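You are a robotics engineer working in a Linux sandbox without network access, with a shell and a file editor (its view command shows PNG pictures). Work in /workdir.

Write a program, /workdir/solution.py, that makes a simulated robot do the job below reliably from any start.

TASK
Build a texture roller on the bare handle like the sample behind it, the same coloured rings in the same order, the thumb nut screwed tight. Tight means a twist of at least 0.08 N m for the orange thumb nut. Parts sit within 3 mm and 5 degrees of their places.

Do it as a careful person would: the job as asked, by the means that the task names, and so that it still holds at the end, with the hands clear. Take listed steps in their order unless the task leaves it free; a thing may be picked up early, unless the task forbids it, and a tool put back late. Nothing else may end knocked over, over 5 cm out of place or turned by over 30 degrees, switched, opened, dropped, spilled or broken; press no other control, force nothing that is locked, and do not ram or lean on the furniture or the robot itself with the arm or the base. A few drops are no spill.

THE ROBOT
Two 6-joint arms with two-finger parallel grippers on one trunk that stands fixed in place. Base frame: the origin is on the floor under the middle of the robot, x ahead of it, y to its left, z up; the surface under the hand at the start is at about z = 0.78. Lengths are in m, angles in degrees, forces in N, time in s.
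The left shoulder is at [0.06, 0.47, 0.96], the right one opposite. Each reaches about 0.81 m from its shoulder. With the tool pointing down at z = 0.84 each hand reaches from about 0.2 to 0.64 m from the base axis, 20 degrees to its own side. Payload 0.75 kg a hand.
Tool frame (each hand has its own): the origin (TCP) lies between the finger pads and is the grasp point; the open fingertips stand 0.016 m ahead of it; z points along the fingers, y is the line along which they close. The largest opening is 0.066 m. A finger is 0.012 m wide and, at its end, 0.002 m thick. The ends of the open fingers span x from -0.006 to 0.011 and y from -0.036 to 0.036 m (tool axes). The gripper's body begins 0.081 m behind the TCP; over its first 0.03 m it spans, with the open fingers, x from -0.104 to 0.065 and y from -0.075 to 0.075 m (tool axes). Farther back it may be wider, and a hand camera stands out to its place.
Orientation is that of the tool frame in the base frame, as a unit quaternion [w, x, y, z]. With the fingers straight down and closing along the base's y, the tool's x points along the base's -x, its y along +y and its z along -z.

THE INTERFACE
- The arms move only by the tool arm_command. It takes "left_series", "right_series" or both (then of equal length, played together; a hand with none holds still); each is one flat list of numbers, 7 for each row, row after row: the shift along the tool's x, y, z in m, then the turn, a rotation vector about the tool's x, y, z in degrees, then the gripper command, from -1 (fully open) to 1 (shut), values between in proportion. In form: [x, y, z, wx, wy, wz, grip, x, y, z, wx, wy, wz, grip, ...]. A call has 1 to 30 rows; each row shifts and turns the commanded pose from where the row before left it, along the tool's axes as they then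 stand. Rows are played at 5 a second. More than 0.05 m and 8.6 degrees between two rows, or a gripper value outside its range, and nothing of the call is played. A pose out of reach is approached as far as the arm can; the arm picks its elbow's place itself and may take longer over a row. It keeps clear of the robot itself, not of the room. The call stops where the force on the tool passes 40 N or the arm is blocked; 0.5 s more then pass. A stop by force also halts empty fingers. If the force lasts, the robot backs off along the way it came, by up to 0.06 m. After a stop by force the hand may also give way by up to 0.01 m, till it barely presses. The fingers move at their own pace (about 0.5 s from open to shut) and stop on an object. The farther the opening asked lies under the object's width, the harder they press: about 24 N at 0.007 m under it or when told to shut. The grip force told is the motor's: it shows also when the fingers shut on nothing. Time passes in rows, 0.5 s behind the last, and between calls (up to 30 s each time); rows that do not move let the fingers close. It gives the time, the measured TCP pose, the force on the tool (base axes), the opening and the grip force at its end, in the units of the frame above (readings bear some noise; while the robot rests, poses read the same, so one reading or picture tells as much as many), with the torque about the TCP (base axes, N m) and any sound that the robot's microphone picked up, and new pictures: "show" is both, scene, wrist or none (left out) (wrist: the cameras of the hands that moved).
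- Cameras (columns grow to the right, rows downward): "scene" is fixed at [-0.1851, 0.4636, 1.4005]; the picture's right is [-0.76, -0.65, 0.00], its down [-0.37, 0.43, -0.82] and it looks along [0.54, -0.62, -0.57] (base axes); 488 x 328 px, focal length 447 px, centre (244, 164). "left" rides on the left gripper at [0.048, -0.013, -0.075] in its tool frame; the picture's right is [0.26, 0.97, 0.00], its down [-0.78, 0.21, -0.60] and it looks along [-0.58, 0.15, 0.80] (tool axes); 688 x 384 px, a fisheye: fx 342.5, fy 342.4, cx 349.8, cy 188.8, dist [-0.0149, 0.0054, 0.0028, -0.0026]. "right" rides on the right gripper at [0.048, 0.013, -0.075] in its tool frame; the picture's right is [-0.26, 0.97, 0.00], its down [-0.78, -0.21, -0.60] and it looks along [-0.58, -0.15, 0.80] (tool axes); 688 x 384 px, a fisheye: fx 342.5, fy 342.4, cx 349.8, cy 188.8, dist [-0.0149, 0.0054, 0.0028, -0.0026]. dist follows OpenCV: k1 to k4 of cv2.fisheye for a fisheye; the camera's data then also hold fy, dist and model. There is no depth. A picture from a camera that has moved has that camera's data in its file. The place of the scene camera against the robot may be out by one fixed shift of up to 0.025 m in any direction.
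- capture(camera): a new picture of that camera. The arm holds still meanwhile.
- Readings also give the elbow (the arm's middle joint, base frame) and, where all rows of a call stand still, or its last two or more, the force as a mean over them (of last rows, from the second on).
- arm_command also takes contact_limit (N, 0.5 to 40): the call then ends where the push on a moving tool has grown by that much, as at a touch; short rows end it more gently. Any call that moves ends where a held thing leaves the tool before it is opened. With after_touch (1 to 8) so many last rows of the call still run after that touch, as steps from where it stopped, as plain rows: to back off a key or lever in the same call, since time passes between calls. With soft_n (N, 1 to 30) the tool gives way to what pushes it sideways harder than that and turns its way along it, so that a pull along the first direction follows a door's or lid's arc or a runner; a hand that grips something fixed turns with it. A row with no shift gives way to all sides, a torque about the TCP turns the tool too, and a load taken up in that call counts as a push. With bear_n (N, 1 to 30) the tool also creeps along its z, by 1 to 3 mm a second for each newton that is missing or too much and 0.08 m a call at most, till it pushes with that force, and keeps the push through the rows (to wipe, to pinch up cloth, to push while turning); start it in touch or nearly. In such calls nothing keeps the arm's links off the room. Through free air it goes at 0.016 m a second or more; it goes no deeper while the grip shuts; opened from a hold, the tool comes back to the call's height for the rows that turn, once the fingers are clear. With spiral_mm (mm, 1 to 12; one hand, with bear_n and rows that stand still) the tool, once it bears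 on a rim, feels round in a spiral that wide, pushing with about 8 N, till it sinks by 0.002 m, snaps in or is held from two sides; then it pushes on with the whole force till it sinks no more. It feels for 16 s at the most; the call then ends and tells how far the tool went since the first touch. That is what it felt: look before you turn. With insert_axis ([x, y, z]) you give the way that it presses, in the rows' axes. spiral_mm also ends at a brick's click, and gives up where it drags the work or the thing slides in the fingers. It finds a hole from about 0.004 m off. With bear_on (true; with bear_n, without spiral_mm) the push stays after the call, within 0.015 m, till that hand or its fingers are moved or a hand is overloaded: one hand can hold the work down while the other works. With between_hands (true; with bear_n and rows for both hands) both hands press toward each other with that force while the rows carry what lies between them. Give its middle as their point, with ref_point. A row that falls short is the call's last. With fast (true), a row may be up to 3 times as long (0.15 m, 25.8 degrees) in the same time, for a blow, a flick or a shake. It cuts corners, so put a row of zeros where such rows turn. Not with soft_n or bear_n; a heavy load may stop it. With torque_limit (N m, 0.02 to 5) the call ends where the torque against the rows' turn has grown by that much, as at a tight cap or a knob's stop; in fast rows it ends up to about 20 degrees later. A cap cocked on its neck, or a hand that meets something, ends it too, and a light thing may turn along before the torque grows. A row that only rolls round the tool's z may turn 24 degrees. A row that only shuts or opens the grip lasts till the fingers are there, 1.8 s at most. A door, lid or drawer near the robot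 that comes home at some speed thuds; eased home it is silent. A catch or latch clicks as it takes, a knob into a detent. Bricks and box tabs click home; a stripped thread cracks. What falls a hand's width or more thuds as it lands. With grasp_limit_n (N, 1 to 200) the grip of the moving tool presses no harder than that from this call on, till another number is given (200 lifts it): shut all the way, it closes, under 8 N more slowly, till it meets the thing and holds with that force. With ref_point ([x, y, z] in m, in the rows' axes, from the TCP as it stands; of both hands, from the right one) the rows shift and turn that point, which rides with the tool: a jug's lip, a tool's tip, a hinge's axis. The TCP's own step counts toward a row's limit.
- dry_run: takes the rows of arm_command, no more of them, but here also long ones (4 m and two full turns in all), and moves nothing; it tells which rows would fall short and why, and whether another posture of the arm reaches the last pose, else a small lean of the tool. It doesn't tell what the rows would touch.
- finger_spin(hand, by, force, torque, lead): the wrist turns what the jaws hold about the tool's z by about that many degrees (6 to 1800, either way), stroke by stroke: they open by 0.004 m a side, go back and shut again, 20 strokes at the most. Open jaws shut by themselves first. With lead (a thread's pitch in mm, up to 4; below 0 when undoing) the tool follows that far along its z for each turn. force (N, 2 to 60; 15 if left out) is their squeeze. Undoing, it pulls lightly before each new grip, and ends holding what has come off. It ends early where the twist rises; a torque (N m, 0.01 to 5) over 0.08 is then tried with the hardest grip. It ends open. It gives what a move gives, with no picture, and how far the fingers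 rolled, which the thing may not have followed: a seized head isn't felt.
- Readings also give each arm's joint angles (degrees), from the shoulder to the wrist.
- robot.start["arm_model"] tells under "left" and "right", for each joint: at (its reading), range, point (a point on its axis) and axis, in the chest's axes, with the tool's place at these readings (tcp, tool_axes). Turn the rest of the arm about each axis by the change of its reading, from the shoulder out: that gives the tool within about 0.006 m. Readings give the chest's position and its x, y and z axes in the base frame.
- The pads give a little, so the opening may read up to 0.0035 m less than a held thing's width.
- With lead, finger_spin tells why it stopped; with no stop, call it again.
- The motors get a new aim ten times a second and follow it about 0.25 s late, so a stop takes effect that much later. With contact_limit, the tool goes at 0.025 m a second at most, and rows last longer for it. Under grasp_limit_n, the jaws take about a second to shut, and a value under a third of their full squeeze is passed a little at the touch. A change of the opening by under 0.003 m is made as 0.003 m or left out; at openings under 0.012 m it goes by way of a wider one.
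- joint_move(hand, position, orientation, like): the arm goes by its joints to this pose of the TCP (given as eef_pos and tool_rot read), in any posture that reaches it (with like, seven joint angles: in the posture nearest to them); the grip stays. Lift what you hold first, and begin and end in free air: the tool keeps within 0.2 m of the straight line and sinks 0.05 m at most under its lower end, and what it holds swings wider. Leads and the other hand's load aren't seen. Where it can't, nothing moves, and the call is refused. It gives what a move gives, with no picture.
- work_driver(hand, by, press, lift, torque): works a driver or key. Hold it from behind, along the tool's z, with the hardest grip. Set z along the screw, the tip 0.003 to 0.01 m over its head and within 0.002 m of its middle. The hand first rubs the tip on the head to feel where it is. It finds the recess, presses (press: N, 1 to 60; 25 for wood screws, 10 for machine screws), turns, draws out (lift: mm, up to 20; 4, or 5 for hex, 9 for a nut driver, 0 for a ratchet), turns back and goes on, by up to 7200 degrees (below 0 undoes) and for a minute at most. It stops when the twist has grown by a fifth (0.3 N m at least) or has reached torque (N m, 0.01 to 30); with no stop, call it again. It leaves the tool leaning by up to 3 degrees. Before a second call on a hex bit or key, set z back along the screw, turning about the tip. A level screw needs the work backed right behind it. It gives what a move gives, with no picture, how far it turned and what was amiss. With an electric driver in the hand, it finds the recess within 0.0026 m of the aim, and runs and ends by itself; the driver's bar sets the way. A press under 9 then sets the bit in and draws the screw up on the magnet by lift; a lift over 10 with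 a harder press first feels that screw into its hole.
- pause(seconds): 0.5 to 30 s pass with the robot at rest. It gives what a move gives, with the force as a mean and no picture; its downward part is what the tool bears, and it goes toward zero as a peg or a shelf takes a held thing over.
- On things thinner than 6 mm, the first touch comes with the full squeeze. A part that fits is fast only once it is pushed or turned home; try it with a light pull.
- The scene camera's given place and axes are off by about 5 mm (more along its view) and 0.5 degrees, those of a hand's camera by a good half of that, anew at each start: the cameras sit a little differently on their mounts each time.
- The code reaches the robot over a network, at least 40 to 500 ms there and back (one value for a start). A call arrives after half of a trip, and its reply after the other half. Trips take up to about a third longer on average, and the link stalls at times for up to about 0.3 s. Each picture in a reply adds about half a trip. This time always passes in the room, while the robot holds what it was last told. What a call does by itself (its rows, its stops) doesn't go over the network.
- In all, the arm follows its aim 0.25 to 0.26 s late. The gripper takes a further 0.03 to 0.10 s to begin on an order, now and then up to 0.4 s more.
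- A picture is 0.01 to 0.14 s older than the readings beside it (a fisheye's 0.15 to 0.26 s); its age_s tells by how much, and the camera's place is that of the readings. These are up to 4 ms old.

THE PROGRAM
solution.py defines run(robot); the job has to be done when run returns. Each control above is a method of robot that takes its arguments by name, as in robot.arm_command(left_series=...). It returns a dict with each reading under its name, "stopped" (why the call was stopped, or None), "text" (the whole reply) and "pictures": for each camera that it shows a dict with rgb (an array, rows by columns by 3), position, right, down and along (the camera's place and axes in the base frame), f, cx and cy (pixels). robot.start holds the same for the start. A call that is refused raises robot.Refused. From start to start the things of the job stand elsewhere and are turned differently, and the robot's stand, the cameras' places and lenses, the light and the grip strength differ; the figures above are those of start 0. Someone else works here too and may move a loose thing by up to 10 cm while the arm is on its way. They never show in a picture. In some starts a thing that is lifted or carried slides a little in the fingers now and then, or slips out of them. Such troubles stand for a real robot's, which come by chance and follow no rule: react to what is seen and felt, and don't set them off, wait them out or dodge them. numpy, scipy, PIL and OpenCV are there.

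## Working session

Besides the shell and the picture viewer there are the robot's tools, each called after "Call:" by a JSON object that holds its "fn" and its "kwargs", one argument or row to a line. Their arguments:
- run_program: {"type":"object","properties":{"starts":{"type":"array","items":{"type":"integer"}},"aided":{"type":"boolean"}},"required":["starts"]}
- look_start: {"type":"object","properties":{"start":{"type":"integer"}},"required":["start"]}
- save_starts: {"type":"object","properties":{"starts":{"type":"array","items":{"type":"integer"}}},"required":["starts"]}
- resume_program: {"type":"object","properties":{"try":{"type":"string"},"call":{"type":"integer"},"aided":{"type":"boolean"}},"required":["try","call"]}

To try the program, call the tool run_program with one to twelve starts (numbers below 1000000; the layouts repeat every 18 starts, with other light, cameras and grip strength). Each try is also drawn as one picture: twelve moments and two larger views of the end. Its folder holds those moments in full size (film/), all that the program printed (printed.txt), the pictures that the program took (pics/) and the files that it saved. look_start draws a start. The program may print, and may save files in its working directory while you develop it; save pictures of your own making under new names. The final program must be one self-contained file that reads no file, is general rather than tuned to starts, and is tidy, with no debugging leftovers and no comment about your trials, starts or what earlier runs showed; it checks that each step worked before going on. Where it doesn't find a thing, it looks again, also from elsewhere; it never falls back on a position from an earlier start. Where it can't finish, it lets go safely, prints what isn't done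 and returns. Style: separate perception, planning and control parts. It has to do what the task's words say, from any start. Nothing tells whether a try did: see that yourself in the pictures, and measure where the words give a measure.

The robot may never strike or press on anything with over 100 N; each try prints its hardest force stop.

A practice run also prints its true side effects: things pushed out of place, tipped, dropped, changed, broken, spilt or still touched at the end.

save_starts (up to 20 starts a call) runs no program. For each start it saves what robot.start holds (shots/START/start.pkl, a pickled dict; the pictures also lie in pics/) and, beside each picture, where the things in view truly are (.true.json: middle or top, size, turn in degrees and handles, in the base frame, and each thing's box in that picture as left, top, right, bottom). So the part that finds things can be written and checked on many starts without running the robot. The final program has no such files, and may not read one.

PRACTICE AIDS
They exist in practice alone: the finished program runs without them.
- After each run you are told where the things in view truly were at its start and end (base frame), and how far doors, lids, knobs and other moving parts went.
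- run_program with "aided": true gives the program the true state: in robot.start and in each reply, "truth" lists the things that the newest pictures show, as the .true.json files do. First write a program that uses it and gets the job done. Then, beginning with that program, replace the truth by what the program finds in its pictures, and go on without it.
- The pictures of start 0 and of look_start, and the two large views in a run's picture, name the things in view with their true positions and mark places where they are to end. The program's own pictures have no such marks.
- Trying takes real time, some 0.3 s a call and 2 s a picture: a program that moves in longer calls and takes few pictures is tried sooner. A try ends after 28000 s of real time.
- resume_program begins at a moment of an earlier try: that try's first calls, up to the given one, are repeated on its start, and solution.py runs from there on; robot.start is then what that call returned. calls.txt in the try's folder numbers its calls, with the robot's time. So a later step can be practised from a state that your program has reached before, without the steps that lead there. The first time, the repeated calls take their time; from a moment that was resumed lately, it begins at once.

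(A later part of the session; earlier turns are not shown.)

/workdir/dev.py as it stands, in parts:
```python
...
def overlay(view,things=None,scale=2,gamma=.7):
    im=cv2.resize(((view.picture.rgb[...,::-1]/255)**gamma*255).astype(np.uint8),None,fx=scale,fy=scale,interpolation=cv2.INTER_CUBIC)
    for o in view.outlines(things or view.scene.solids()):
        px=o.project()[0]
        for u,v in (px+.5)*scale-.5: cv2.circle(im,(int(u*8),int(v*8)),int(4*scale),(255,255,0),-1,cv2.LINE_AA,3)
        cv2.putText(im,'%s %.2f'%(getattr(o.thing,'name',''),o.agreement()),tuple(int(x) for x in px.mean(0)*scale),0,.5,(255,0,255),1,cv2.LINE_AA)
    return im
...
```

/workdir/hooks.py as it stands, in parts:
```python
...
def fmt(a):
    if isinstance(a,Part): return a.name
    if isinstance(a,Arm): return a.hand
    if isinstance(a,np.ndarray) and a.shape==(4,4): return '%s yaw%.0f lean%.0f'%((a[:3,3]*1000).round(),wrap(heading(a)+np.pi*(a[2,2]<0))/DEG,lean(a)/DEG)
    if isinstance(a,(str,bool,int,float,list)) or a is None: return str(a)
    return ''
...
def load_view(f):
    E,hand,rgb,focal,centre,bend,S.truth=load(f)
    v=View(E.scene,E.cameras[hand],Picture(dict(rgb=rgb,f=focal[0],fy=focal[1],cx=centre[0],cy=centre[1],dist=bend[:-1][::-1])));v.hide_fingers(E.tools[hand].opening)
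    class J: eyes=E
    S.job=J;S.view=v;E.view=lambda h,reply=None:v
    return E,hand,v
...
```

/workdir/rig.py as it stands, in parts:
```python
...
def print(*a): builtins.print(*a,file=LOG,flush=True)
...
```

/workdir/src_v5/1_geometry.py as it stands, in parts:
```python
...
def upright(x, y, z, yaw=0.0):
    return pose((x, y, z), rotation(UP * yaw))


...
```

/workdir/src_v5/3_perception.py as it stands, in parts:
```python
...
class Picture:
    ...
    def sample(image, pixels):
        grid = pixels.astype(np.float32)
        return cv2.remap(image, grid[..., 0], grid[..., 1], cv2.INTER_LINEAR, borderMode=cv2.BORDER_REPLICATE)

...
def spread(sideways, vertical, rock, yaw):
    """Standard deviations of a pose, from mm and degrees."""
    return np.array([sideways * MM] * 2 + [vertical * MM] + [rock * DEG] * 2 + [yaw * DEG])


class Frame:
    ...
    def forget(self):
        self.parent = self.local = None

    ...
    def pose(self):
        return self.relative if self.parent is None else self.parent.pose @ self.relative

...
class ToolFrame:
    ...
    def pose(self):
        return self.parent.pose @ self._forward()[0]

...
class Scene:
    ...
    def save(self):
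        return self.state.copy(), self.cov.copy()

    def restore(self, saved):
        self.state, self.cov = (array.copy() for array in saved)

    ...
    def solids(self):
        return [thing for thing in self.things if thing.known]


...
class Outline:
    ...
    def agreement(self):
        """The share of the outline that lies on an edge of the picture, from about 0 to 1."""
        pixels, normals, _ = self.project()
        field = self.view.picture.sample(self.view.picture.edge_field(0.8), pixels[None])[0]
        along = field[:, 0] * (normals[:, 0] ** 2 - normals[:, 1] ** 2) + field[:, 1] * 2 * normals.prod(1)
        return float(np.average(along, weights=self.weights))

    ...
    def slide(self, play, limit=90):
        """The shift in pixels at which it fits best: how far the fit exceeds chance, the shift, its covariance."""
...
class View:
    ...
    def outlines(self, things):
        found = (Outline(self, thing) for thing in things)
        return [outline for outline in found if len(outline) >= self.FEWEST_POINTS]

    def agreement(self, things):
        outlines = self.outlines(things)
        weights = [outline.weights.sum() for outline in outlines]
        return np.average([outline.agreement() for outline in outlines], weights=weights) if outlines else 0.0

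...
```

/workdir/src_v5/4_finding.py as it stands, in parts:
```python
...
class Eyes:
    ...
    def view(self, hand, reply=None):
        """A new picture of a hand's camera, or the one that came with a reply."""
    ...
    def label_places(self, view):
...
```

```bash
cd /workdir; grep -v "settled" runs/044_start1403/replay/log.txt | cut -c1-200 | sed -n '/mount yellow/,/141/p'; ls runs/044_start1403/replay | tr '\n' ' '; python - <<'E'
import cv2,numpy as np,glob
d='/workdir/runs/044_start1403/replay/'
fs=[sorted(glob.glob(d+'o%04d_*'%n))[-1] for n in (120,124,126,138)]
print(fs)
ims=[cv2.resize(cv2.imread(f),None,fx=.85,fy=.85) for f in fs]
cv2.imwrite('/workdir/v/m.jpg',np.vstack([np.hstack(ims[:2]),np.hstack(ims[2:])]),[1,85])
E
```

```text
 113     0  mount yellow
 113     0    pick yellow
 113     0        hold 2.2 left [547. 126. 803.] yaw107 lean10 -> 0.9 handle [ 0.  0. 75.] yaw-0 lean0 tool [421.  18. 879.] yaw90 lean10
 113     0      travel left [547. 126. 848.] yaw107 lean10
 115     0          PIC 118_left.png jump [-0.2  0.5  7.2 -0.6 -0.4  0. ]
 118     0          stock green yellow purple red black blue core disc washer nut fix0.65
 118     0        watch True yellow[board] [ 76. 145.] z-0.1 yaw-0 tilt0.2 b1.21 fix0.65 
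 118     0        hold 3.2 left [545. 124. 804.] yaw90 lean10 -> 0.9 handle [ 0.  0. 75.] yaw-0 lean0 tool [420.  18. 879.] yaw90 lean10
 118     0      take left yellow [545. 124. 804.] yaw90 lean10
 119     0            PIC 120_left.png jump [-1.  -0.3 -4.2  0.1 -0.3  0.2]
 120     0          watch False yellow unknown b0.00 fix0.74 
 120     0    PRINT Trying again, as the yellow has moved.
 120     0    search yellow
 120     0      travel left [481. 138. 970.] yaw0 lean10
 122     0        PIC 124_left.png jump [  3.5  -0.5 -10.2   0.1   1.3   0. ]
 124     0        find True yellow[board] [34.3 65.4] z-0.0 yaw2 tilt0.1 b1.02 
 124     0      confirm yellow 0.8
 124     0        travel left [437.  53. 970.] yaw35 lean15
 125     0            PIC 126_left.png jump [-0.6  1.7  1.8 -0.3  0.3 -0.1]
 126     0            stock green yellow purple red black blue core disc washer nut fix0.60
 126     0          watch True yellow[board] [34.3 65.3] z-0.0 yaw2 tilt0.0 b1.03 fix0.60 
 126     0    pick yellow
 126     0        hold 12.4 left [502.  43. 805.] yaw-88 lean30 -> 3.3 handle [ 0.  0. 75.] yaw-0 lean0 tool [419.  17. 880.] yaw-90 lean30
 127     0      travel left [502.  43. 850.] yaw-88 lean30
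 129     0          PIC 131_left.png jump [11.  -0.5 32.5 -2.3 -2.1  0. ]
 131     0    PRINT Trying again, as the board is not where it was.
 131     0    find_fixture
 131     0      travel right [ 419. -103. 1063.] yaw-0 lean10
 134     0        PIC 136_right.png jump [ 0.9 -2.   0.3 -0.2  0.1 -0. ]
 136     0        find_fixture False right [469. -25. 786.] [ 0.71  0.48  0.16 -1.45 -2.52  1.55]
 136     0      travel right [ 373.  -56. 1058.] yaw-1 lean15
 137     0        PIC 138_right.png jump [ -0.4  -0.7 -12.4  -1.5   0.8   0. ]
 138     0        find_fixture False right [469. -25. 786.] [ 0.71  0.48  0.16 -1.45 -2.52  1.55]
 138     0      travel right [ 317.  -40. 1058.] yaw-0 lean10
 139     0        PIC 141_right.png jump [  0.8  -1.9 -14.5  -1.8   0.6  -0.3]
job_blue_71.pkl job_core_22.pkl job_yellow_113.pkl log.txt o0000_fixleft.jpg o0000_fixright.jpg o0004_fixright.jpg o0008_fixleft.jpg o0008_stock.jpg o0011_stock.jpg o0013_stock.jpg o0016_stock.jpg o0020_fixright.jpg o0020_stock.jpg o0022_stock.jpg o0027_core.jpg o0027_stock.jpg o0029_core.jpg o0029_stock.jpg o0040_core.jpg o0058_core.jpg o0068_core.jpg o0071_core.jpg o0077_blue.jpg o0077_stock.jpg o0080_blue.jpg o0080_stock.jpg o0088_blue.jpg o0092_blue.jpg o0110_blue.jpg o0113_blue.jpg o0118_stock.jpg o0118_yellow.jpg o0120_yellow.jpg o0124_find.jpg o0126_stock.jpg o0126_yellow.jpg o0136_fixright.jpg o0138_fixright.jpg o0141_fixright.jpg o0143_fixright.jpg o0148_fixleft.jpg o0150_fixleft.jpg o0152_fixleft.jpg o0156_fixright.jpg o0158_fixright.jpg o0160_fixright.jpg o0163_fixright.jpg o0165_fixright.jpg o0167_fixright.jpg o0169_fixright.jpg o0173_fixleft.jpg o0175_fixleft.jpg o0177_fixleft.jpg o0181_fixright.jpg o0183_fixright.jpg o0185_fixright.jpg o0188_fixright.jpg o0191_fixleft.jpg o0193_fixleft.jpg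 o0196_fixleft.jpg o0198_fixleft.jpg o0200_fixleft.jpg o0202_fixleft.jpg o0206_fixright.jpg o0208_fixright.jpg o0210_fixright.jpg steps.txt view_0000_left.pkl view_0000_right.pkl view_0004_right.pkl view_0008_left.pkl view_0011_left.pkl view_0013_left.pkl view_0016_left.pkl view_0020_right.pkl view_0022_right.pkl view_0027_right.pkl view_0029_right.pkl view_0040_right.pkl view_0058_right.pkl view_0068_right.pkl view_0071_right.pkl view_0077_left.pkl view_0080_left.pkl view_0088_left.pkl view_0092_left.pkl view_0110_left.pkl view_0113_left.pkl view_0118_left.pkl view_0120_left.pkl view_0124_left.pkl view_0126_left.pkl view_0131_left.pkl view_0136_right.pkl view_0138_right.pkl view_0141_right.pkl view_0143_right.pkl view_0148_left.pkl view_0150_left.pkl view_0152_left.pkl view_0156_right.pkl view_0158_right.pkl view_0160_right.pkl view_0163_right.pkl view_0165_right.pkl view_0167_right.pkl view_0169_right.pkl view_0173_left.pkl view_0175_left.pkl view_0177_left.pkl view_0181_right.pkl view_0183_right.pkl view_0185_right.pkl view_0188_right.pkl view_0191_left.pkl view_0193_left.pkl view_0196_left.pkl view_0198_left.pkl view_0200_left.pkl view_0202_left.pkl view_0206_right.pkl view_0208_right.pkl view_0210_right.pkl ['/workdir/runs/044_start1403/replay/o0120_yellow.jpg', '/workdir/runs/044_start1403/replay/o0124_find.jpg', '/workdir/runs/044_start1403/replay/o0126_yellow.jpg', '/workdir/runs/044_start1403/replay/o0138_fixright.jpg']
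```

View /workdir/v/m.jpg

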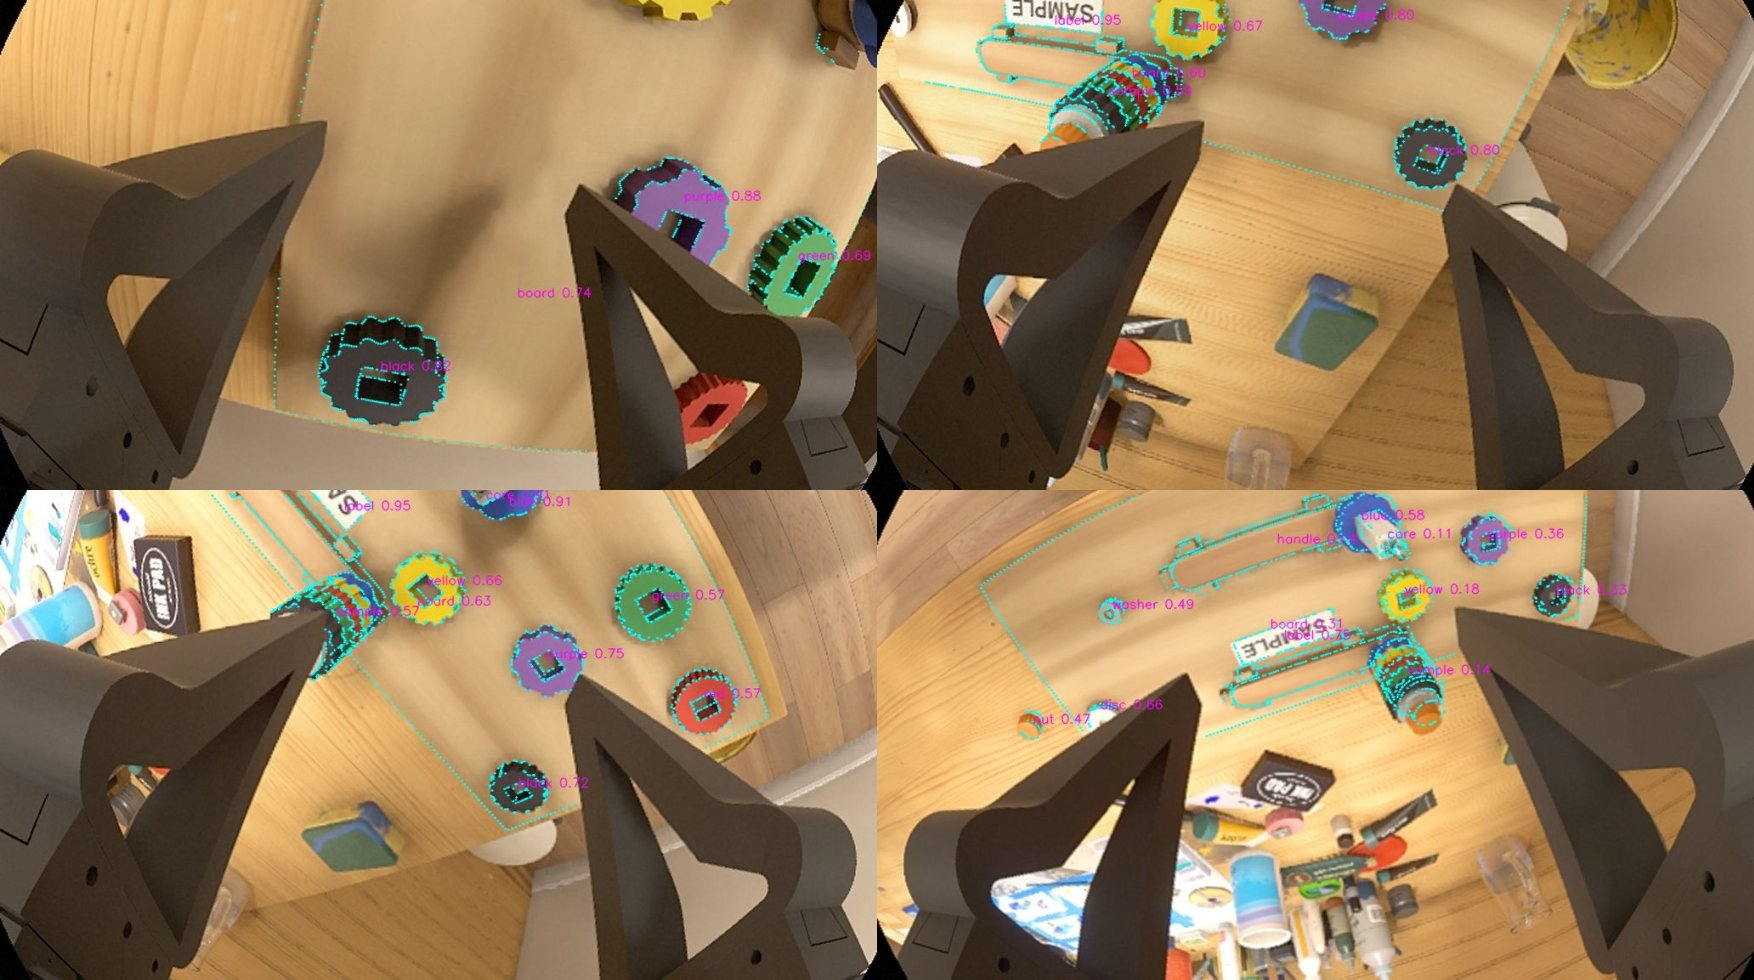

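```bash
cd /workdir; cat > t33.py <<'E'
from hooks import *
d='runs/044_start1403/replay/'
E,hand,v=load_view(d+'view_0131_left.pkl')
a=overlay(v,scale=1.3)
print('tool',fmt(E.tools[hand].pose),E.tools[hand].joints/DEG, E.tools[hand].error/DEG)
things=[t for t in E.scene.solids() if t.name!='yellow']
for o in v.outlines(things):
    H,play=o.play(E.scene.cov);print(o.thing.name,len(o),np.sqrt(np.diag(play)),o.slide(play)[:2],o.slide(play*100)[:2])
v.fit(things);b=overlay(v,scale=1.3);print(v.agreement(things),E.tools[hand].error/DEG)
cv2.imwrite('v/m.jpg',np.hstack([a,b]))
for n in ('0136_right','0138_right','0141_right','0148_left','0156_right'):
    E,hand,v=load_view(d+'view_%s.pkl'%n);scene=E.scene
    print(n,'label',fmt(E.board.pose@upright(*np.multiply(LABEL_SPOT,MM),0)))
    saved=scene.save();E.board.forget()
    for place in E.label_places(v):
        self=E;view=v;fixture=E.fixture
        self.board.put(None, place @ upright(*np.multiply(LABEL_SPOT, -MM), 0), spread(40, 8, 0.1, 8))
        self.label.put(self.board, np.eye(4), spread(0.05, 0.05, 0.01, 0.01))
        self.sample.put(self.board, upright(*np.multiply(SAMPLE_SPOT, MM), 0), spread(0.7, 0.2, 0.2, 1))
        self.handle.put(self.board, upright(*np.multiply(AXLE_SPOT, MM), 0), spread(0.7, 0.2, 0.2, 0.4))
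        view.fit(fixture, self.label, 10)
        print('  ',fmt(place),[round(view.agreement(x),2) for x in ([E.label],[E.board,E.handle],[E.sample])],fmt(E.board.pose))
        scene.restore(saved)
E
python t33.py
```

```text
tool [514.  43. 883.] yaw-89 lean33 [ 35.48  46.13  57.13  29.98  58.26 -66.05] [ 0.09  0.97  0.17 -0.72 -1.48  0.98]
board 350 [4.08 4.2 ] (np.float64(0.25675412168817224), array([ 2., -2.])) (np.float64(0.21576105184592598), array([ 2., -2.]))
label 90 [3.96 4.17] (np.float64(0.6189819540843777), array([ 1., -1.])) (np.float64(0.597187405501867), array([0., 0.]))
sample 894 [6.01 6.08] (np.float64(-0.036401236250115904), array([11.,  3.])) (np.float64(0.04301109572940359), array([12.,  4.]))
handle 74 [3.5  4.28] (np.float64(0.15711287274084162), array([3., 1.])) (np.float64(0.19676172600443997), array([4., 2.]))
blue 102 [3.91 4.99] (np.float64(0.49565041710237767), array([ 2., -2.])) (np.float64(0.4493362763787543), array([ 2., -2.]))
core 144 [3.67 5.45] (np.float64(0.39740393302203536), array([ 3., -2.])) (np.float64(0.3721085246669772), array([ 4., -2.]))
disc 50 [3.12 3.31] (np.float64(0.33229755625267), array([ 3., -1.])) (np.float64(0.4093861914347301), array([  2., -10.]))
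nut 30 [2.92 3.09] (np.float64(0.46413657473493974), array([ 2., -1.])) (np.float64(0.44046065332374085), array([2., 0.]))
0.30462745378880607 [ 0.11  0.63  0.54 -0.62 -1.55  0.55]
0136_right label [511. -70. 786.] yaw0 lean0
   [510. -74. 789.] yaw0 lean0 [np.float64(0.92), np.float64(0.54), np.float64(0.43)] [470. -31. 787.] yaw0 lean0
   [510. -74. 789.] yaw-180 lean0 [np.float64(0.94), np.float64(0.14), np.float64(0.02)] [ 555. -118.  787.] yaw-180 lean0
   [ 783. -179.  789.] yaw5 lean0 [np.float64(0.46), np.float64(0.06), np.float64(-0.1)] [ 764. -154.  777.] yaw8 lean0
   [ 783. -179.  789.] yaw-175 lean0 [np.float64(0.55), np.float64(0.1), np.float64(0.01)] [ 835. -234.  786.] yaw-177 lean0
   [ 753. -302.  789.] yaw-90 lean0 [np.float64(0.44), np.float64(0.02), np.float64(0.08)] [ 773. -229.  792.] yaw-85 lean0
   [ 753. -302.  789.] yaw90 lean0 [np.float64(0.21), np.float64(0.01), np.float64(0.22)] [ 807. -294.  800.] yaw82 lean0
   [ 786. -212.  789.] yaw5 lean0 [np.float64(0.53), np.float64(0.04), np.float64(-0.11)] [ 738. -161.  788.] yaw8 lean0
   [ 786. -212.  789.] yaw-175 lean0 [np.float64(0.48), np.float64(0.03), np.float64(0.01)] [ 832. -244.  791.] yaw-169 lean0
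0138_right label [511. -70. 786.] yaw0 lean0
   [510. -74. 789.] yaw0 lean0 [np.float64(0.93), np.float64(0.53), np.float64(0.43)] [470. -28. 786.] yaw0 lean0
   [510. -74. 789.] yaw-180 lean0 [np.float64(0.94), np.float64(0.11), np.float64(-0.01)] [ 554. -119.  788.] yaw-180 lean0
   [510. -44. 789.] yaw0 lean0 [np.float64(0.62), np.float64(0.21), np.float64(0.02)] [465.  13. 793.] yaw-1 lean0
   [510. -44. 789.] yaw-180 lean0 [np.float64(0.64), np.float64(0.14), np.float64(0.0)] [554. -99. 790.] yaw180 lean0
   [ 786. -179.  789.] yaw5 lean0 [np.float64(0.54), np.float64(0.11), np.float64(-0.1)] [ 762. -157.  780.] yaw5 lean0
   [ 786. -179.  789.] yaw-175 lean0 [np.float64(0.55), np.float64(0.08), np.float64(-0.01)] [ 823. -229.  787.] yaw-169 lean0
   [555. 256. 789.] yaw-85 lean0 [np.float64(0.44), np.float64(-0.01), 0.0] [600. 326. 783.] yaw-92 lean0
   [555. 256. 789.] yaw95 lean0 [np.float64(0.59), np.float64(-0.0), np.float64(-0.0)] [516. 213. 788.] yaw92 lean0
0141_right label [511. -70. 786.] yaw0 lean0
   [510. -74. 789.] yaw0 lean0 [np.float64(0.93), np.float64(0.56), np.float64(0.4)] [470. -26. 787.] yaw0 lean0
   [510. -74. 789.] yaw-180 lean0 [np.float64(0.93), np.float64(0.18), np.float64(-0.05)] [ 554. -118.  787.] yaw-179 lean0
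   [ 753. -302.  789.] yaw-90 lean0 [np.float64(0.6), np.float64(0.04), np.float64(-0.07)] [ 766. -235.  788.] yaw-86 lean0
   [ 753. -302.  789.] yaw90 lean0 [0.0, np.float64(-0.12), np.float64(0.24)] [ 794. -287.  799.] yaw82 lean0
   [510. -44. 789.] yaw0 lean0 [np.float64(0.56), np.float64(0.32), np.float64(-0.13)] [470. -13. 787.] yaw0 lean0
   [510. -44. 789.] yaw-180 lean0 [np.float64(0.61), np.float64(0.1), np.float64(-0.03)] [546. -78. 798.] yaw180 lean0
   [ 786. -329.  789.] yaw0 lean0 [np.float64(0.34), np.float64(0.11), np.float64(0.16)] [ 738. -276.  797.] yaw4 lean0
   [ 786. -329.  789.] yaw-180 lean0 [np.float64(0.56), np.float64(0.09), 0.0] [ 857. -390.  789.] yaw-175 lean0
0148_left label [511. -70. 786.] yaw0 lean0
   [510. -68. 789.] yaw0 lean0 [np.float64(0.94), np.float64(0.55), np.float64(0.46)] [471. -24. 787.] yaw0 lean0
   [510. -68. 789.] yaw-180 lean0 [np.float64(0.95), np.float64(0.12), np.float64(0.09)] [ 554. -114.  789.] yaw-179 lean0
   [510. -38. 789.] yaw0 lean0 [np.float64(0.44), np.float64(0.2), np.float64(0.25)] [483. -33. 770.] yaw-1 lean0
   [510. -38. 789.] yaw-180 lean0 [np.float64(0.62), np.float64(0.09), np.float64(0.11)] [550. -93. 792.] yaw179 lean0
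   [ 546. -191.  789.] yaw0 lean0 [np.float64(0.22), np.float64(0.1), np.float64(0.02)] [ 498. -141.  793.] yaw-2 lean0
   [ 546. -191.  789.] yaw-180 lean0 [np.float64(0.4), np.float64(-0.02), np.float64(0.04)] [ 607. -244.  786.] yaw179 lean0
   [ 513. -101.  789.] yaw5 lean0 [np.float64(0.58), np.float64(0.25), np.float64(-0.02)] [476. -46. 777.] yaw2 lean0
   [ 513. -101.  789.] yaw-175 lean0 [np.float64(0.6), np.float64(0.11), np.float64(0.1)] [ 555. -130.  790.] yaw-179 lean0
0156_right label [511. -70. 786.] yaw0 lean0
   [510. -74. 789.] yaw0 lean0 [np.float64(0.92), np.float64(0.56), np.float64(0.4)] [472. -27. 788.] yaw0 lean0
   [510. -74. 789.] yaw-180 lean0 [np.float64(0.95), np.float64(0.19), np.float64(0.01)] [ 557. -115.  787.] yaw-180 lean0
   [ 783. -179.  789.] yaw5 lean0 [np.float64(0.46), np.float64(0.07), np.float64(-0.05)] [ 747. -135.  785.] yaw5 lean0
   [ 783. -179.  789.] yaw-175 lean0 [np.float64(0.47), np.float64(0.16), np.float64(-0.02)] [ 826. -220.  788.] yaw-179 lean0
   [ 786. -224.  789.] yaw0 lean0 [np.float64(0.44), np.float64(0.05), np.float64(-0.03)] [ 733. -201.  793.] yaw8 lean0
   [ 786. -224.  789.] yaw-180 lean0 [np.float64(0.67), np.float64(0.05), np.float64(-0.02)] [ 841. -271.  793.] yaw-163 lean0
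   [510. -44. 789.] yaw0 lean0 [np.float64(0.63), np.float64(0.19), np.float64(0.02)] [469.  14. 791.] yaw-1 lean0
   [510. -44. 789.] yaw-180 lean0 [np.float64(0.64), np.float64(0.09), np.float64(0.01)] [549. -92. 791.] yaw179 lean0
```

View /workdir/v/m.jpg

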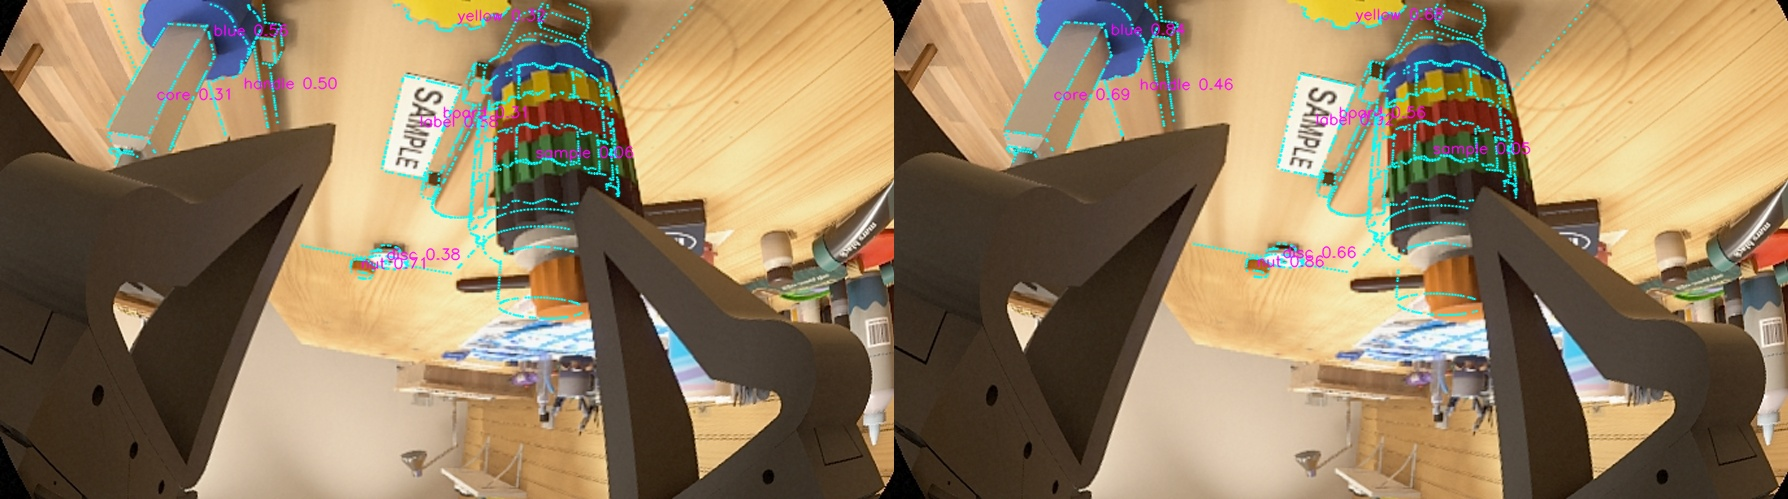

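```bash
cd /workdir; cat src/5_planning.py
```

```text
# ----------------------------------------------------------------------------
# Planning
# ----------------------------------------------------------------------------

JOINT_MARGINS = np.array([3, 3, 10, 10, 10, 10]) * DEG


class Placement(NamedTuple):
    cost: float
    base: Frame         # the handle, or the board when the part is only set down
    place: np.ndarray   # the part's pose in that frame


class Hold(NamedTuple):
    cost: float
    hand: str
    grip: np.ndarray    # the tool's pose in the part's frame


def cheapest(options):
    best = min(options, key=lambda option: option[0], default=(np.inf,))
    return best if np.isfinite(best[0]) else None


def outward_axis(tool, position):
    """A turn about this axis makes the fingers point away from the shoulder."""
    return unit(np.cross(position - tool.chain.shoulder, UP))


def stretch(tool, T):
    """The cost of a pose that needs a straight elbow or a leaning hand."""
    bend = tool.bend(T)
    if bend < 15 * DEG:
        return np.inf
    return (max(42 * DEG - bend, 0) / (10 * DEG)) ** 2 + (lean(T) / (20 * DEG)) ** 2


def strain(tool, T):
    """The cost of a pose for the whole arm; infinite near a joint's limit or a straight wrist."""
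    cost = stretch(tool, T)
    q = tool.posture(T) if np.isfinite(cost) else None
    low, high = tool.chain.limits.T
    if q is None or (np.minimum(q - low, high - q) < JOINT_MARGINS).any() or q[4] < 20 * DEG:
        return np.inf
    return cost + (max(45 * DEG - q[4], 0) / (15 * DEG)) ** 2 + (q[3] / (45 * DEG)) ** 2 + (q[5] / (200 * DEG)) ** 2


class Routes:
    """Poses to look from, to rest in and to screw in, and the ways to them."""

    DOWN_SIGHT = np.array([-35, 0, 185]) * MM
    SIDE_SIGHT = np.array([-140, 0, 110]) * MM
    HEADROOM = 32 * MM
    WOUND_BACK = -150 * DEG

    def __init__(self, eyes):
        self.eyes = eyes

    @staticmethod
    def rest(hand):
        side = 1 if hand == 'left' else -1
        return hand_pose((0.29, side * 0.38, 1.02), -side * 20 * DEG)

    def viewpoint(self, target, yaw=0.0, sight=DOWN_SIGHT, hands=HANDS):
        """The hand and the pose that best bring a point into a line of sight clear of the fingers."""
        options = []
        for hand, pitch in product(hands, np.arange(0, 31, 5) * DEG):
            tool = self.eyes.tools[hand]
            R = rotation(outward_axis(tool, target) * pitch) @ hand_pose(target, yaw)[:3, :3]
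            ray = R @ sight
            T = pose(target + ray * sight[2] / ray[2], R)
            options.append((strain(tool, T), hand, T))
        best = cheapest(options)
        return best[1:] if best else None

    def viewpoints(self, targets, yaws=(0, 50, -50), **options):
        """Views of some points: first all from one side, then from the next."""
        for yaw, target in product(np.radians(yaws), targets):
            found = self.viewpoint(np.asarray(target), yaw, **options)
            if found:
                yield found

    def spinner(self, tool, position):
        """The tool pointing down at a place, with its last joint wound back for a stroke."""
        T = hand_pose(position)
        q = tool.posture(T)
        return None if q is None else T @ upright(0, 0, 0, self.WOUND_BACK - tool.chain.roll_sense * q[5])

    def eased(self, tool, T):
        """The pose, leaned just as far as it takes to keep the elbow bent."""
        axis = outward_axis(tool, T[:3, 3])
        leaned = (displaced(T, np.r_[0, 0, 0, axis * angle]) for angle in np.arange(60) * DEG)
        return next((each for each in leaned if tool.bend(each) > 26 * DEG), T)

    def route(self, tool, goal):
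        """Three legs of poses: up, across above everything that stands on the board, and down."""
        start, goal = tool.pose, self.eased(tool, goal)
        end = tool.posture(goal)
        if end is None:
            raise Trouble(f'the {tool.hand} hand cannot reach its goal')
        distance, swing = np.linalg.norm((goal - start)[:2, 3]), np.abs(end - tool.joints).max()
        count = 1 + int(max(distance / (30 * MM), swing / (7 * DEG)))
        turns = [(tool.parent.pose @ tool.chain.forward(q + tool.error)[0])[:3, :3]
                 for q in np.linspace(tool.joints, end, count + 1)]
        points = np.vstack([*gripper_points(66 * MM)] + [
            transform(part.relative, part.shape.points) for part in self.eyes.parts.values() if part.parent is tool])
        floor = self.eyes.board.pose[2, 3] if self.eyes.board.known else TABLE_HEIGHT + 40 * MM
        across = []
        for position, R in zip(np.linspace(start[:3, 3], goal[:3, 3], count + 1), turns):
            lowest = position[2] + (points @ R[2]).min()
            across.append(raised(pose(position, R), max(0.0, floor + ROLLER_TOP + self.HEADROOM - lowest)))
        legs = self.plumb_line(start, across[0]), across[1:], self.plumb_line(across[-1], goal)
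        return [[self.eased(tool, T) for T in leg] for leg in legs]

    def rise(self, tool, height):
        """One leg straight up."""
        return [[self.eased(tool, T) for T in self.plumb_line(tool.pose, raised(tool.pose, height))]]

    @staticmethod
    def plumb_line(start, end):
        return list(np.linspace(start, end, 2 + int(abs(end[2, 3] - start[2, 3]) / (18 * MM)))[1:])


class Handling:
    """Chooses how to hold one part and where to put it, as things stand now."""

    YAWS = np.arange(0, 360, 15) * DEG
    QUARTERS = YAWS[::6]
    PITCHES = range(0, 41, 10), range(40, 101, 5), range(135, 146, 2)   # for a part upright, toppled, upside down
    HOVER = 7 * MM
    DETOUR = 4.0

    def __init__(self, eyes, part):
        self.eyes, self.part, self.kind = eyes, part, part.kind
        self.obstacles = [(inverse(thing.pose), prism) for thing in eyes.scene.solids() if thing is not part
                          for prism in thing.shape.prisms if prism.solid is not None]
        self.into_board = inverse(eyes.board.pose)
        self._costs, self._spots = {}, {}

    def distances(self, points):
        return np.min([prism.distances(transform(into, points)) for into, prism in self.obstacles], 0)

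    def heights(self, points, margin=0.0):
        local = transform(self.into_board, points)
        return local[:, 2] - floor_height(local, margin)

    def off_floor(self, T):
        """The pose, raised if the fingertips would be in the board or the table."""
        tips = transform(T, gripper_points(self.kind.opening)[0])
        return raised(T, max(0.0, 0.3 * MM - self.heights(tips, 3 * MM).min()))

    def cost(self, hand, T, rise):
        """The cost of coming straight down on a pose from some height, and of opening the fingers there."""
        key = hand, np.round(T, 4).tobytes()
        if key not in self._costs:
            cost = strain(self.eyes.tools[hand], raised(T, rise))
            self._costs[key] = cost + self.crowding(T) + self.blindness(hand, T) if np.isfinite(cost) else cost
        return self._costs[key]

    def blindness(self, hand, T):
        """The cost of a camera that looks out over the board and not down on it."""
        from_plumb = np.arccos(-T[2, :3] @ self.eyes.cameras[hand].relative[:3, 2])
        return (max(from_plumb - 55 * DEG, 0) / (15 * DEG)) ** 2

    def crowding(self, T):
        fingers, body = (transform(T, points) for points in gripper_points(self.kind.opening))
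        distances = self.distances(np.vstack([fingers, body]))
        finger_room = distances[:len(fingers)].min()
        off_base = np.maximum(body[:, 0] - BASE_FRONT, body[:, 2] - BASE_TOP)
        body_room = min(distances[len(fingers):].min(), self.heights(body).min(), off_base.min())
        if finger_room < 0.8 * MM or body_room < 4 * MM:
            return np.inf
        snagged = sum(np.linalg.norm(fingers - snag, axis=1).min() < 12 * MM for snag in self.eyes.snags)
        return (3 * MM / finger_room) ** 2 + (12 * MM / body_room) ** 2 + 2 * snagged

    def hold(self, near=None):
        """The hand and the grip that are best for both taking the part and putting it in its next place.

        A tool that is already `near` is kept as it stands unless that costs much more.
        """
        part, kind, best = self.part, self.kind, Hold(np.inf, None, None)
        pitches = self.PITCHES[round(tilt(part.pose) / (90 * DEG))]
        yaws = self.QUARTERS if kind.square else self.YAWS
        for pitch, sign, yaw, hand in product(np.radians(pitches), (1, -1), yaws, HANDS):
            ideal = part.pose @ hand_pose(UP * kind.waist, yaw, sign * pitch) @ pose(UP * kind.bite - FINGERTIP)
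            T = self.off_floor(ideal)
            cost = ((T - ideal)[2, 3] / (2 * MM)) ** 2
            if near:
                turn = np.linalg.norm(difference(T, near.pose)[3:])
                cost += 3 * min(turn / (45 * DEG) + (hand != near.hand), 1.0) ** 2
            if abs(T[2, 1]) > 0.35 or T[2, 2] > -0.5 or cost + stretch(self.eyes.tools[hand], T) >= best.cost:
                continue
            cost += self.cost(hand, T, 20 * MM)
            grip = inverse(part.pose) @ T
            placement = self.placement(hand, grip) if cost < best.cost else None
            if placement and cost + placement.cost < best.cost:
                best = Hold(cost + placement.cost, hand, grip)
        if best.hand is None:
            raise Trouble(f'no hand can take the {part.name}')
        return best

    def placement(self, hand, grip):
        """On the axle if the hand gets there well with this grip, else where it can be taken up better."""
        if tilt(grip) < 73 * DEG:
            return self.on_its_side(hand, grip)
        direct = self.on_axle(hand, grip)
        if direct and direct.cost < self.DETOUR:
            return direct
        return cheapest(option for option in (direct, self.on_board(hand, grip)) if option)

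    def on_axle(self, hand, grip):
        handle, core = self.eyes.handle, self.eyes.parts['core']
        keyed = self.kind.square and self.part is not core
        places = [upright(0, 0, self.kind.let_go, yaw)
                  for yaw in (heading(core.relative) + self.QUARTERS if keyed else self.YAWS)]
        rise = AXLE_TOP + self.HOVER - self.kind.let_go
        return cheapest(Placement(self.cost(hand, handle.pose @ place @ grip, rise), handle, place) for place in places)

    def on_board(self, hand, grip):
        board = self.eyes.board
        options = []
        for (onward, spot), yaw in product(self.free_spots(hand), self.YAWS):
            place = upright(*spot, yaw)
            T = self.off_floor(board.pose @ place @ grip)
            options.append(Placement(self.DETOUR + onward + self.cost(hand, T, 20 * MM), board, place))
        return cheapest(options)

    def on_its_side(self, hand, grip):
        """For a part held from below: so nearly on its side that it tips there, and can then be taken by its top."""
        board, shape = self.eyes.board, self.part.shape
        attitude = shape.rested(rotation(unit(np.cross(UP, grip[:3, 2])) * 103 * DEG))
        spots = [transform(self.part.within(board), shape.middle)] + [spot for _, spot in self.free_spots(hand)]
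        options = []
        for spot, yaw in product(spots, self.YAWS):
            place = upright(*spot[:2], floor_height(spot), yaw) @ attitude
            cost = self.cost(hand, self.off_floor(board.pose @ place @ grip), 20 * MM)
            if np.isfinite(cost):
                options.append(Placement(cost + self.retaking(board.pose @ place), board, place))
        return cheapest(options)

    def retaking(self, T):
        """The least cost of coming slantwise at the top of a part that lies on its side."""
        middle, top = transform(T, self.part.shape.middle), np.arctan2(T[1, 2], T[0, 2])
        ways = hand_pose(middle, top, 40 * DEG), hand_pose(middle, top + np.pi, -40 * DEG)
        return min(self.cost(hand, way @ pose(UP * self.kind.bite - FINGERTIP), 20 * MM)
                   for hand, way in product(HANDS, ways))

    def as_it_hangs(self, hand):
        """A place on the board for the part in its present attitude."""
        board, spot = self.eyes.board, self.free_spots(hand)[0][1]
        return Placement(np.inf, board, pose(spot) @ self.part.shape.rested(self.part.within(board)[:3, :3]))

    def free_spots(self, hand):
        """Bare spots of the board that this hand reaches, each with the cost of the way on to the axle."""
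        if hand not in self._spots:
            board, label, tools = self.eyes.board, self.eyes.label, self.eyes.tools
            spots = np.array(list(product(np.arange(-96, 97, 12), np.arange(-240, 241, 12), [0]))) * MM
            world = transform(board.pose, spots)
            room = np.minimum(self.distances(world), label.shape.prisms[0].distances(spots)) - self.part.shape.width / 2
            axle = transform(self.eyes.handle.pose, UP * (AXLE_TOP + self.HOVER + self.kind.waist))
            last_leg = {each: self.reach(tools[each], axle, 25 * DEG) for each in HANDS}
            options = []
            for spot, place, gap in zip(spots, world + UP * (self.kind.waist + 20 * MM), room):
                if gap > 8 * MM:
                    onward = min(self.reach(tools[each], place, 0) + last_leg[each] for each in HANDS)
                    onward += (10 * MM / gap) ** 2
                    options.append((onward + self.reach(tools[hand], place, 25 * DEG), onward, spot))
            options.sort(key=lambda option: option[0])
            self._spots[hand] = [option[1:] for option in options[:4:3]]
        return self._spots[hand]

    @staticmethod
    def reach(tool, position, most):
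        """The least stretch with which the fingertips get to a place, leaning no more than `most`."""
        axis = outward_axis(tool, position)
        return min(stretch(tool, pose(position, rotation(axis * pitch) @ DOWNWARD) @ pose(-FINGERTIP * UP))
                   for pitch in np.arange(0, most + DEG, 12 * DEG))
```

```bash
cd /workdir; grep -n -i -A3 "FINGER\|def gripper_points" src/2_shapes.py | sed -n 1,110p; ls runs/044_start1403/film; sed -n '/^def sample_shape/,/^$/p' src/2_shapes.py
```

```text
221:    width: float      # between the fingers
222-    waist: float      # height of the place where it is gripped
223:    bite: float       # how far the fingertips go beyond that place
224-    let_go: float     # height on the axle from which it slides home by itself
225-    thread: float = 0.0    # the last part of its way, which it has to be screwed
226-    capped: bool = False   # whether its hole is closed at the top
--
248:# The middle of the fingertips' edges in the tool frame.
249:FINGERTIP = np.array([3.5, 0, 16]) * MM
250:# One finger as (tool x, distance from the plane of its tip, tool z): straight edges, and convex pieces.
251:FINGER_EDGES = np.array([[(7.3, 0, 16), (-0.4, 0, 16)], [(-1.9, 0.1, 14), (-13.9, 3.4, -20)],
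252-                         [(9.1, 3.1, 13.5), (13.45, 12.25, -8)]]) * MM
253:FINGER_PIECES = [np.array(piece) * MM for piece in (
254-    [(8.6, 0, 16), (-1.7, 0, 16), (8.6, 2, 16), (-1.7, 2, 16), (-24, 6.2, -48), (21, 28, -45), (19, 6, -45)],
255-    [(21 + x, u, z - 51) for x, z in circle(16.5, 8) for u in (6.7, 25.2)],
256-    [(19, 6.7, -55), (19, 25.2, -55), (19, 6.7, -71), (19, 30, -71), (-24, 6.2, -48), (-24, 6.2, -71)])]
--
258:FINGER_HEEL = np.array([-24, 28, -48]) * MM
259-
260-
261:def finger_points(points, side, opening):
262-    return (points + [0, opening / 2, 0]) * [1, side, 1]
263-
264-
--
266:def gripper_points(opening):
267:    """Points on the fingers, and points on the body, the camera and the wrist, in the tool frame."""
268:    tips, roots = FINGER_PIECES[0][:4], np.vstack([FINGER_PIECES[0][4:], FINGER_HEEL])
269:    finger = [tip + share * (root - tip) for tip, root, share in product(tips, roots, (0, 0.08, 0.17, 0.3, 0.5, 0.75))]
270:    finger = np.vstack([finger] + FINGER_PIECES[1:])
271-    body = list(product(np.linspace(-104, 65, 10), np.linspace(-75, 75, 9), (-81, -111)))
272-    body += product((30, 55, 80), (-30, 0, 30), (-60, -95))
273-    body += [(x, y, z) for (x, y), z in product(circle(110, 12), (-150, -190, -230))]
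274:    return np.vstack([finger_points(finger, side, opening) for side in (-1, 1)]), np.array(body) * MM
00_0s.png
01_23s.png
02_50s.png
03_66s.png
04_83s.png
05_110s.png
06_131s.png
07_164s.png
08_200s.png
09_245s.png
10_316s.png
11_352s.png
def sample_shape(order):
    """The sample roller above its handle; plain rings stand in while their order is unread."""
    rings = [Prism(RING_OUTLINES[colour], seat, seat + 12, step=0.8) for colour, seat in zip(order, RING_SEATS)]
    return Shape((rings or [Prism(circle(44.5), 23, 83.3)]) + [Prism(circle(36), 83.5, 88.5), *nut_prisms(92)])
```

```bash
cd /workdir; python - <<'E'
import cv2
i=cv2.imread('runs/044_start1403/pics/131_left.png')
i=((i/255)**.6*255).astype('uint8')
cv2.imwrite('v/m.jpg',cv2.resize(i,None,fx=2.2,fy=2.2,interpolation=cv2.INTER_CUBIC),[1,88])
E
```

```text
(no output)
```

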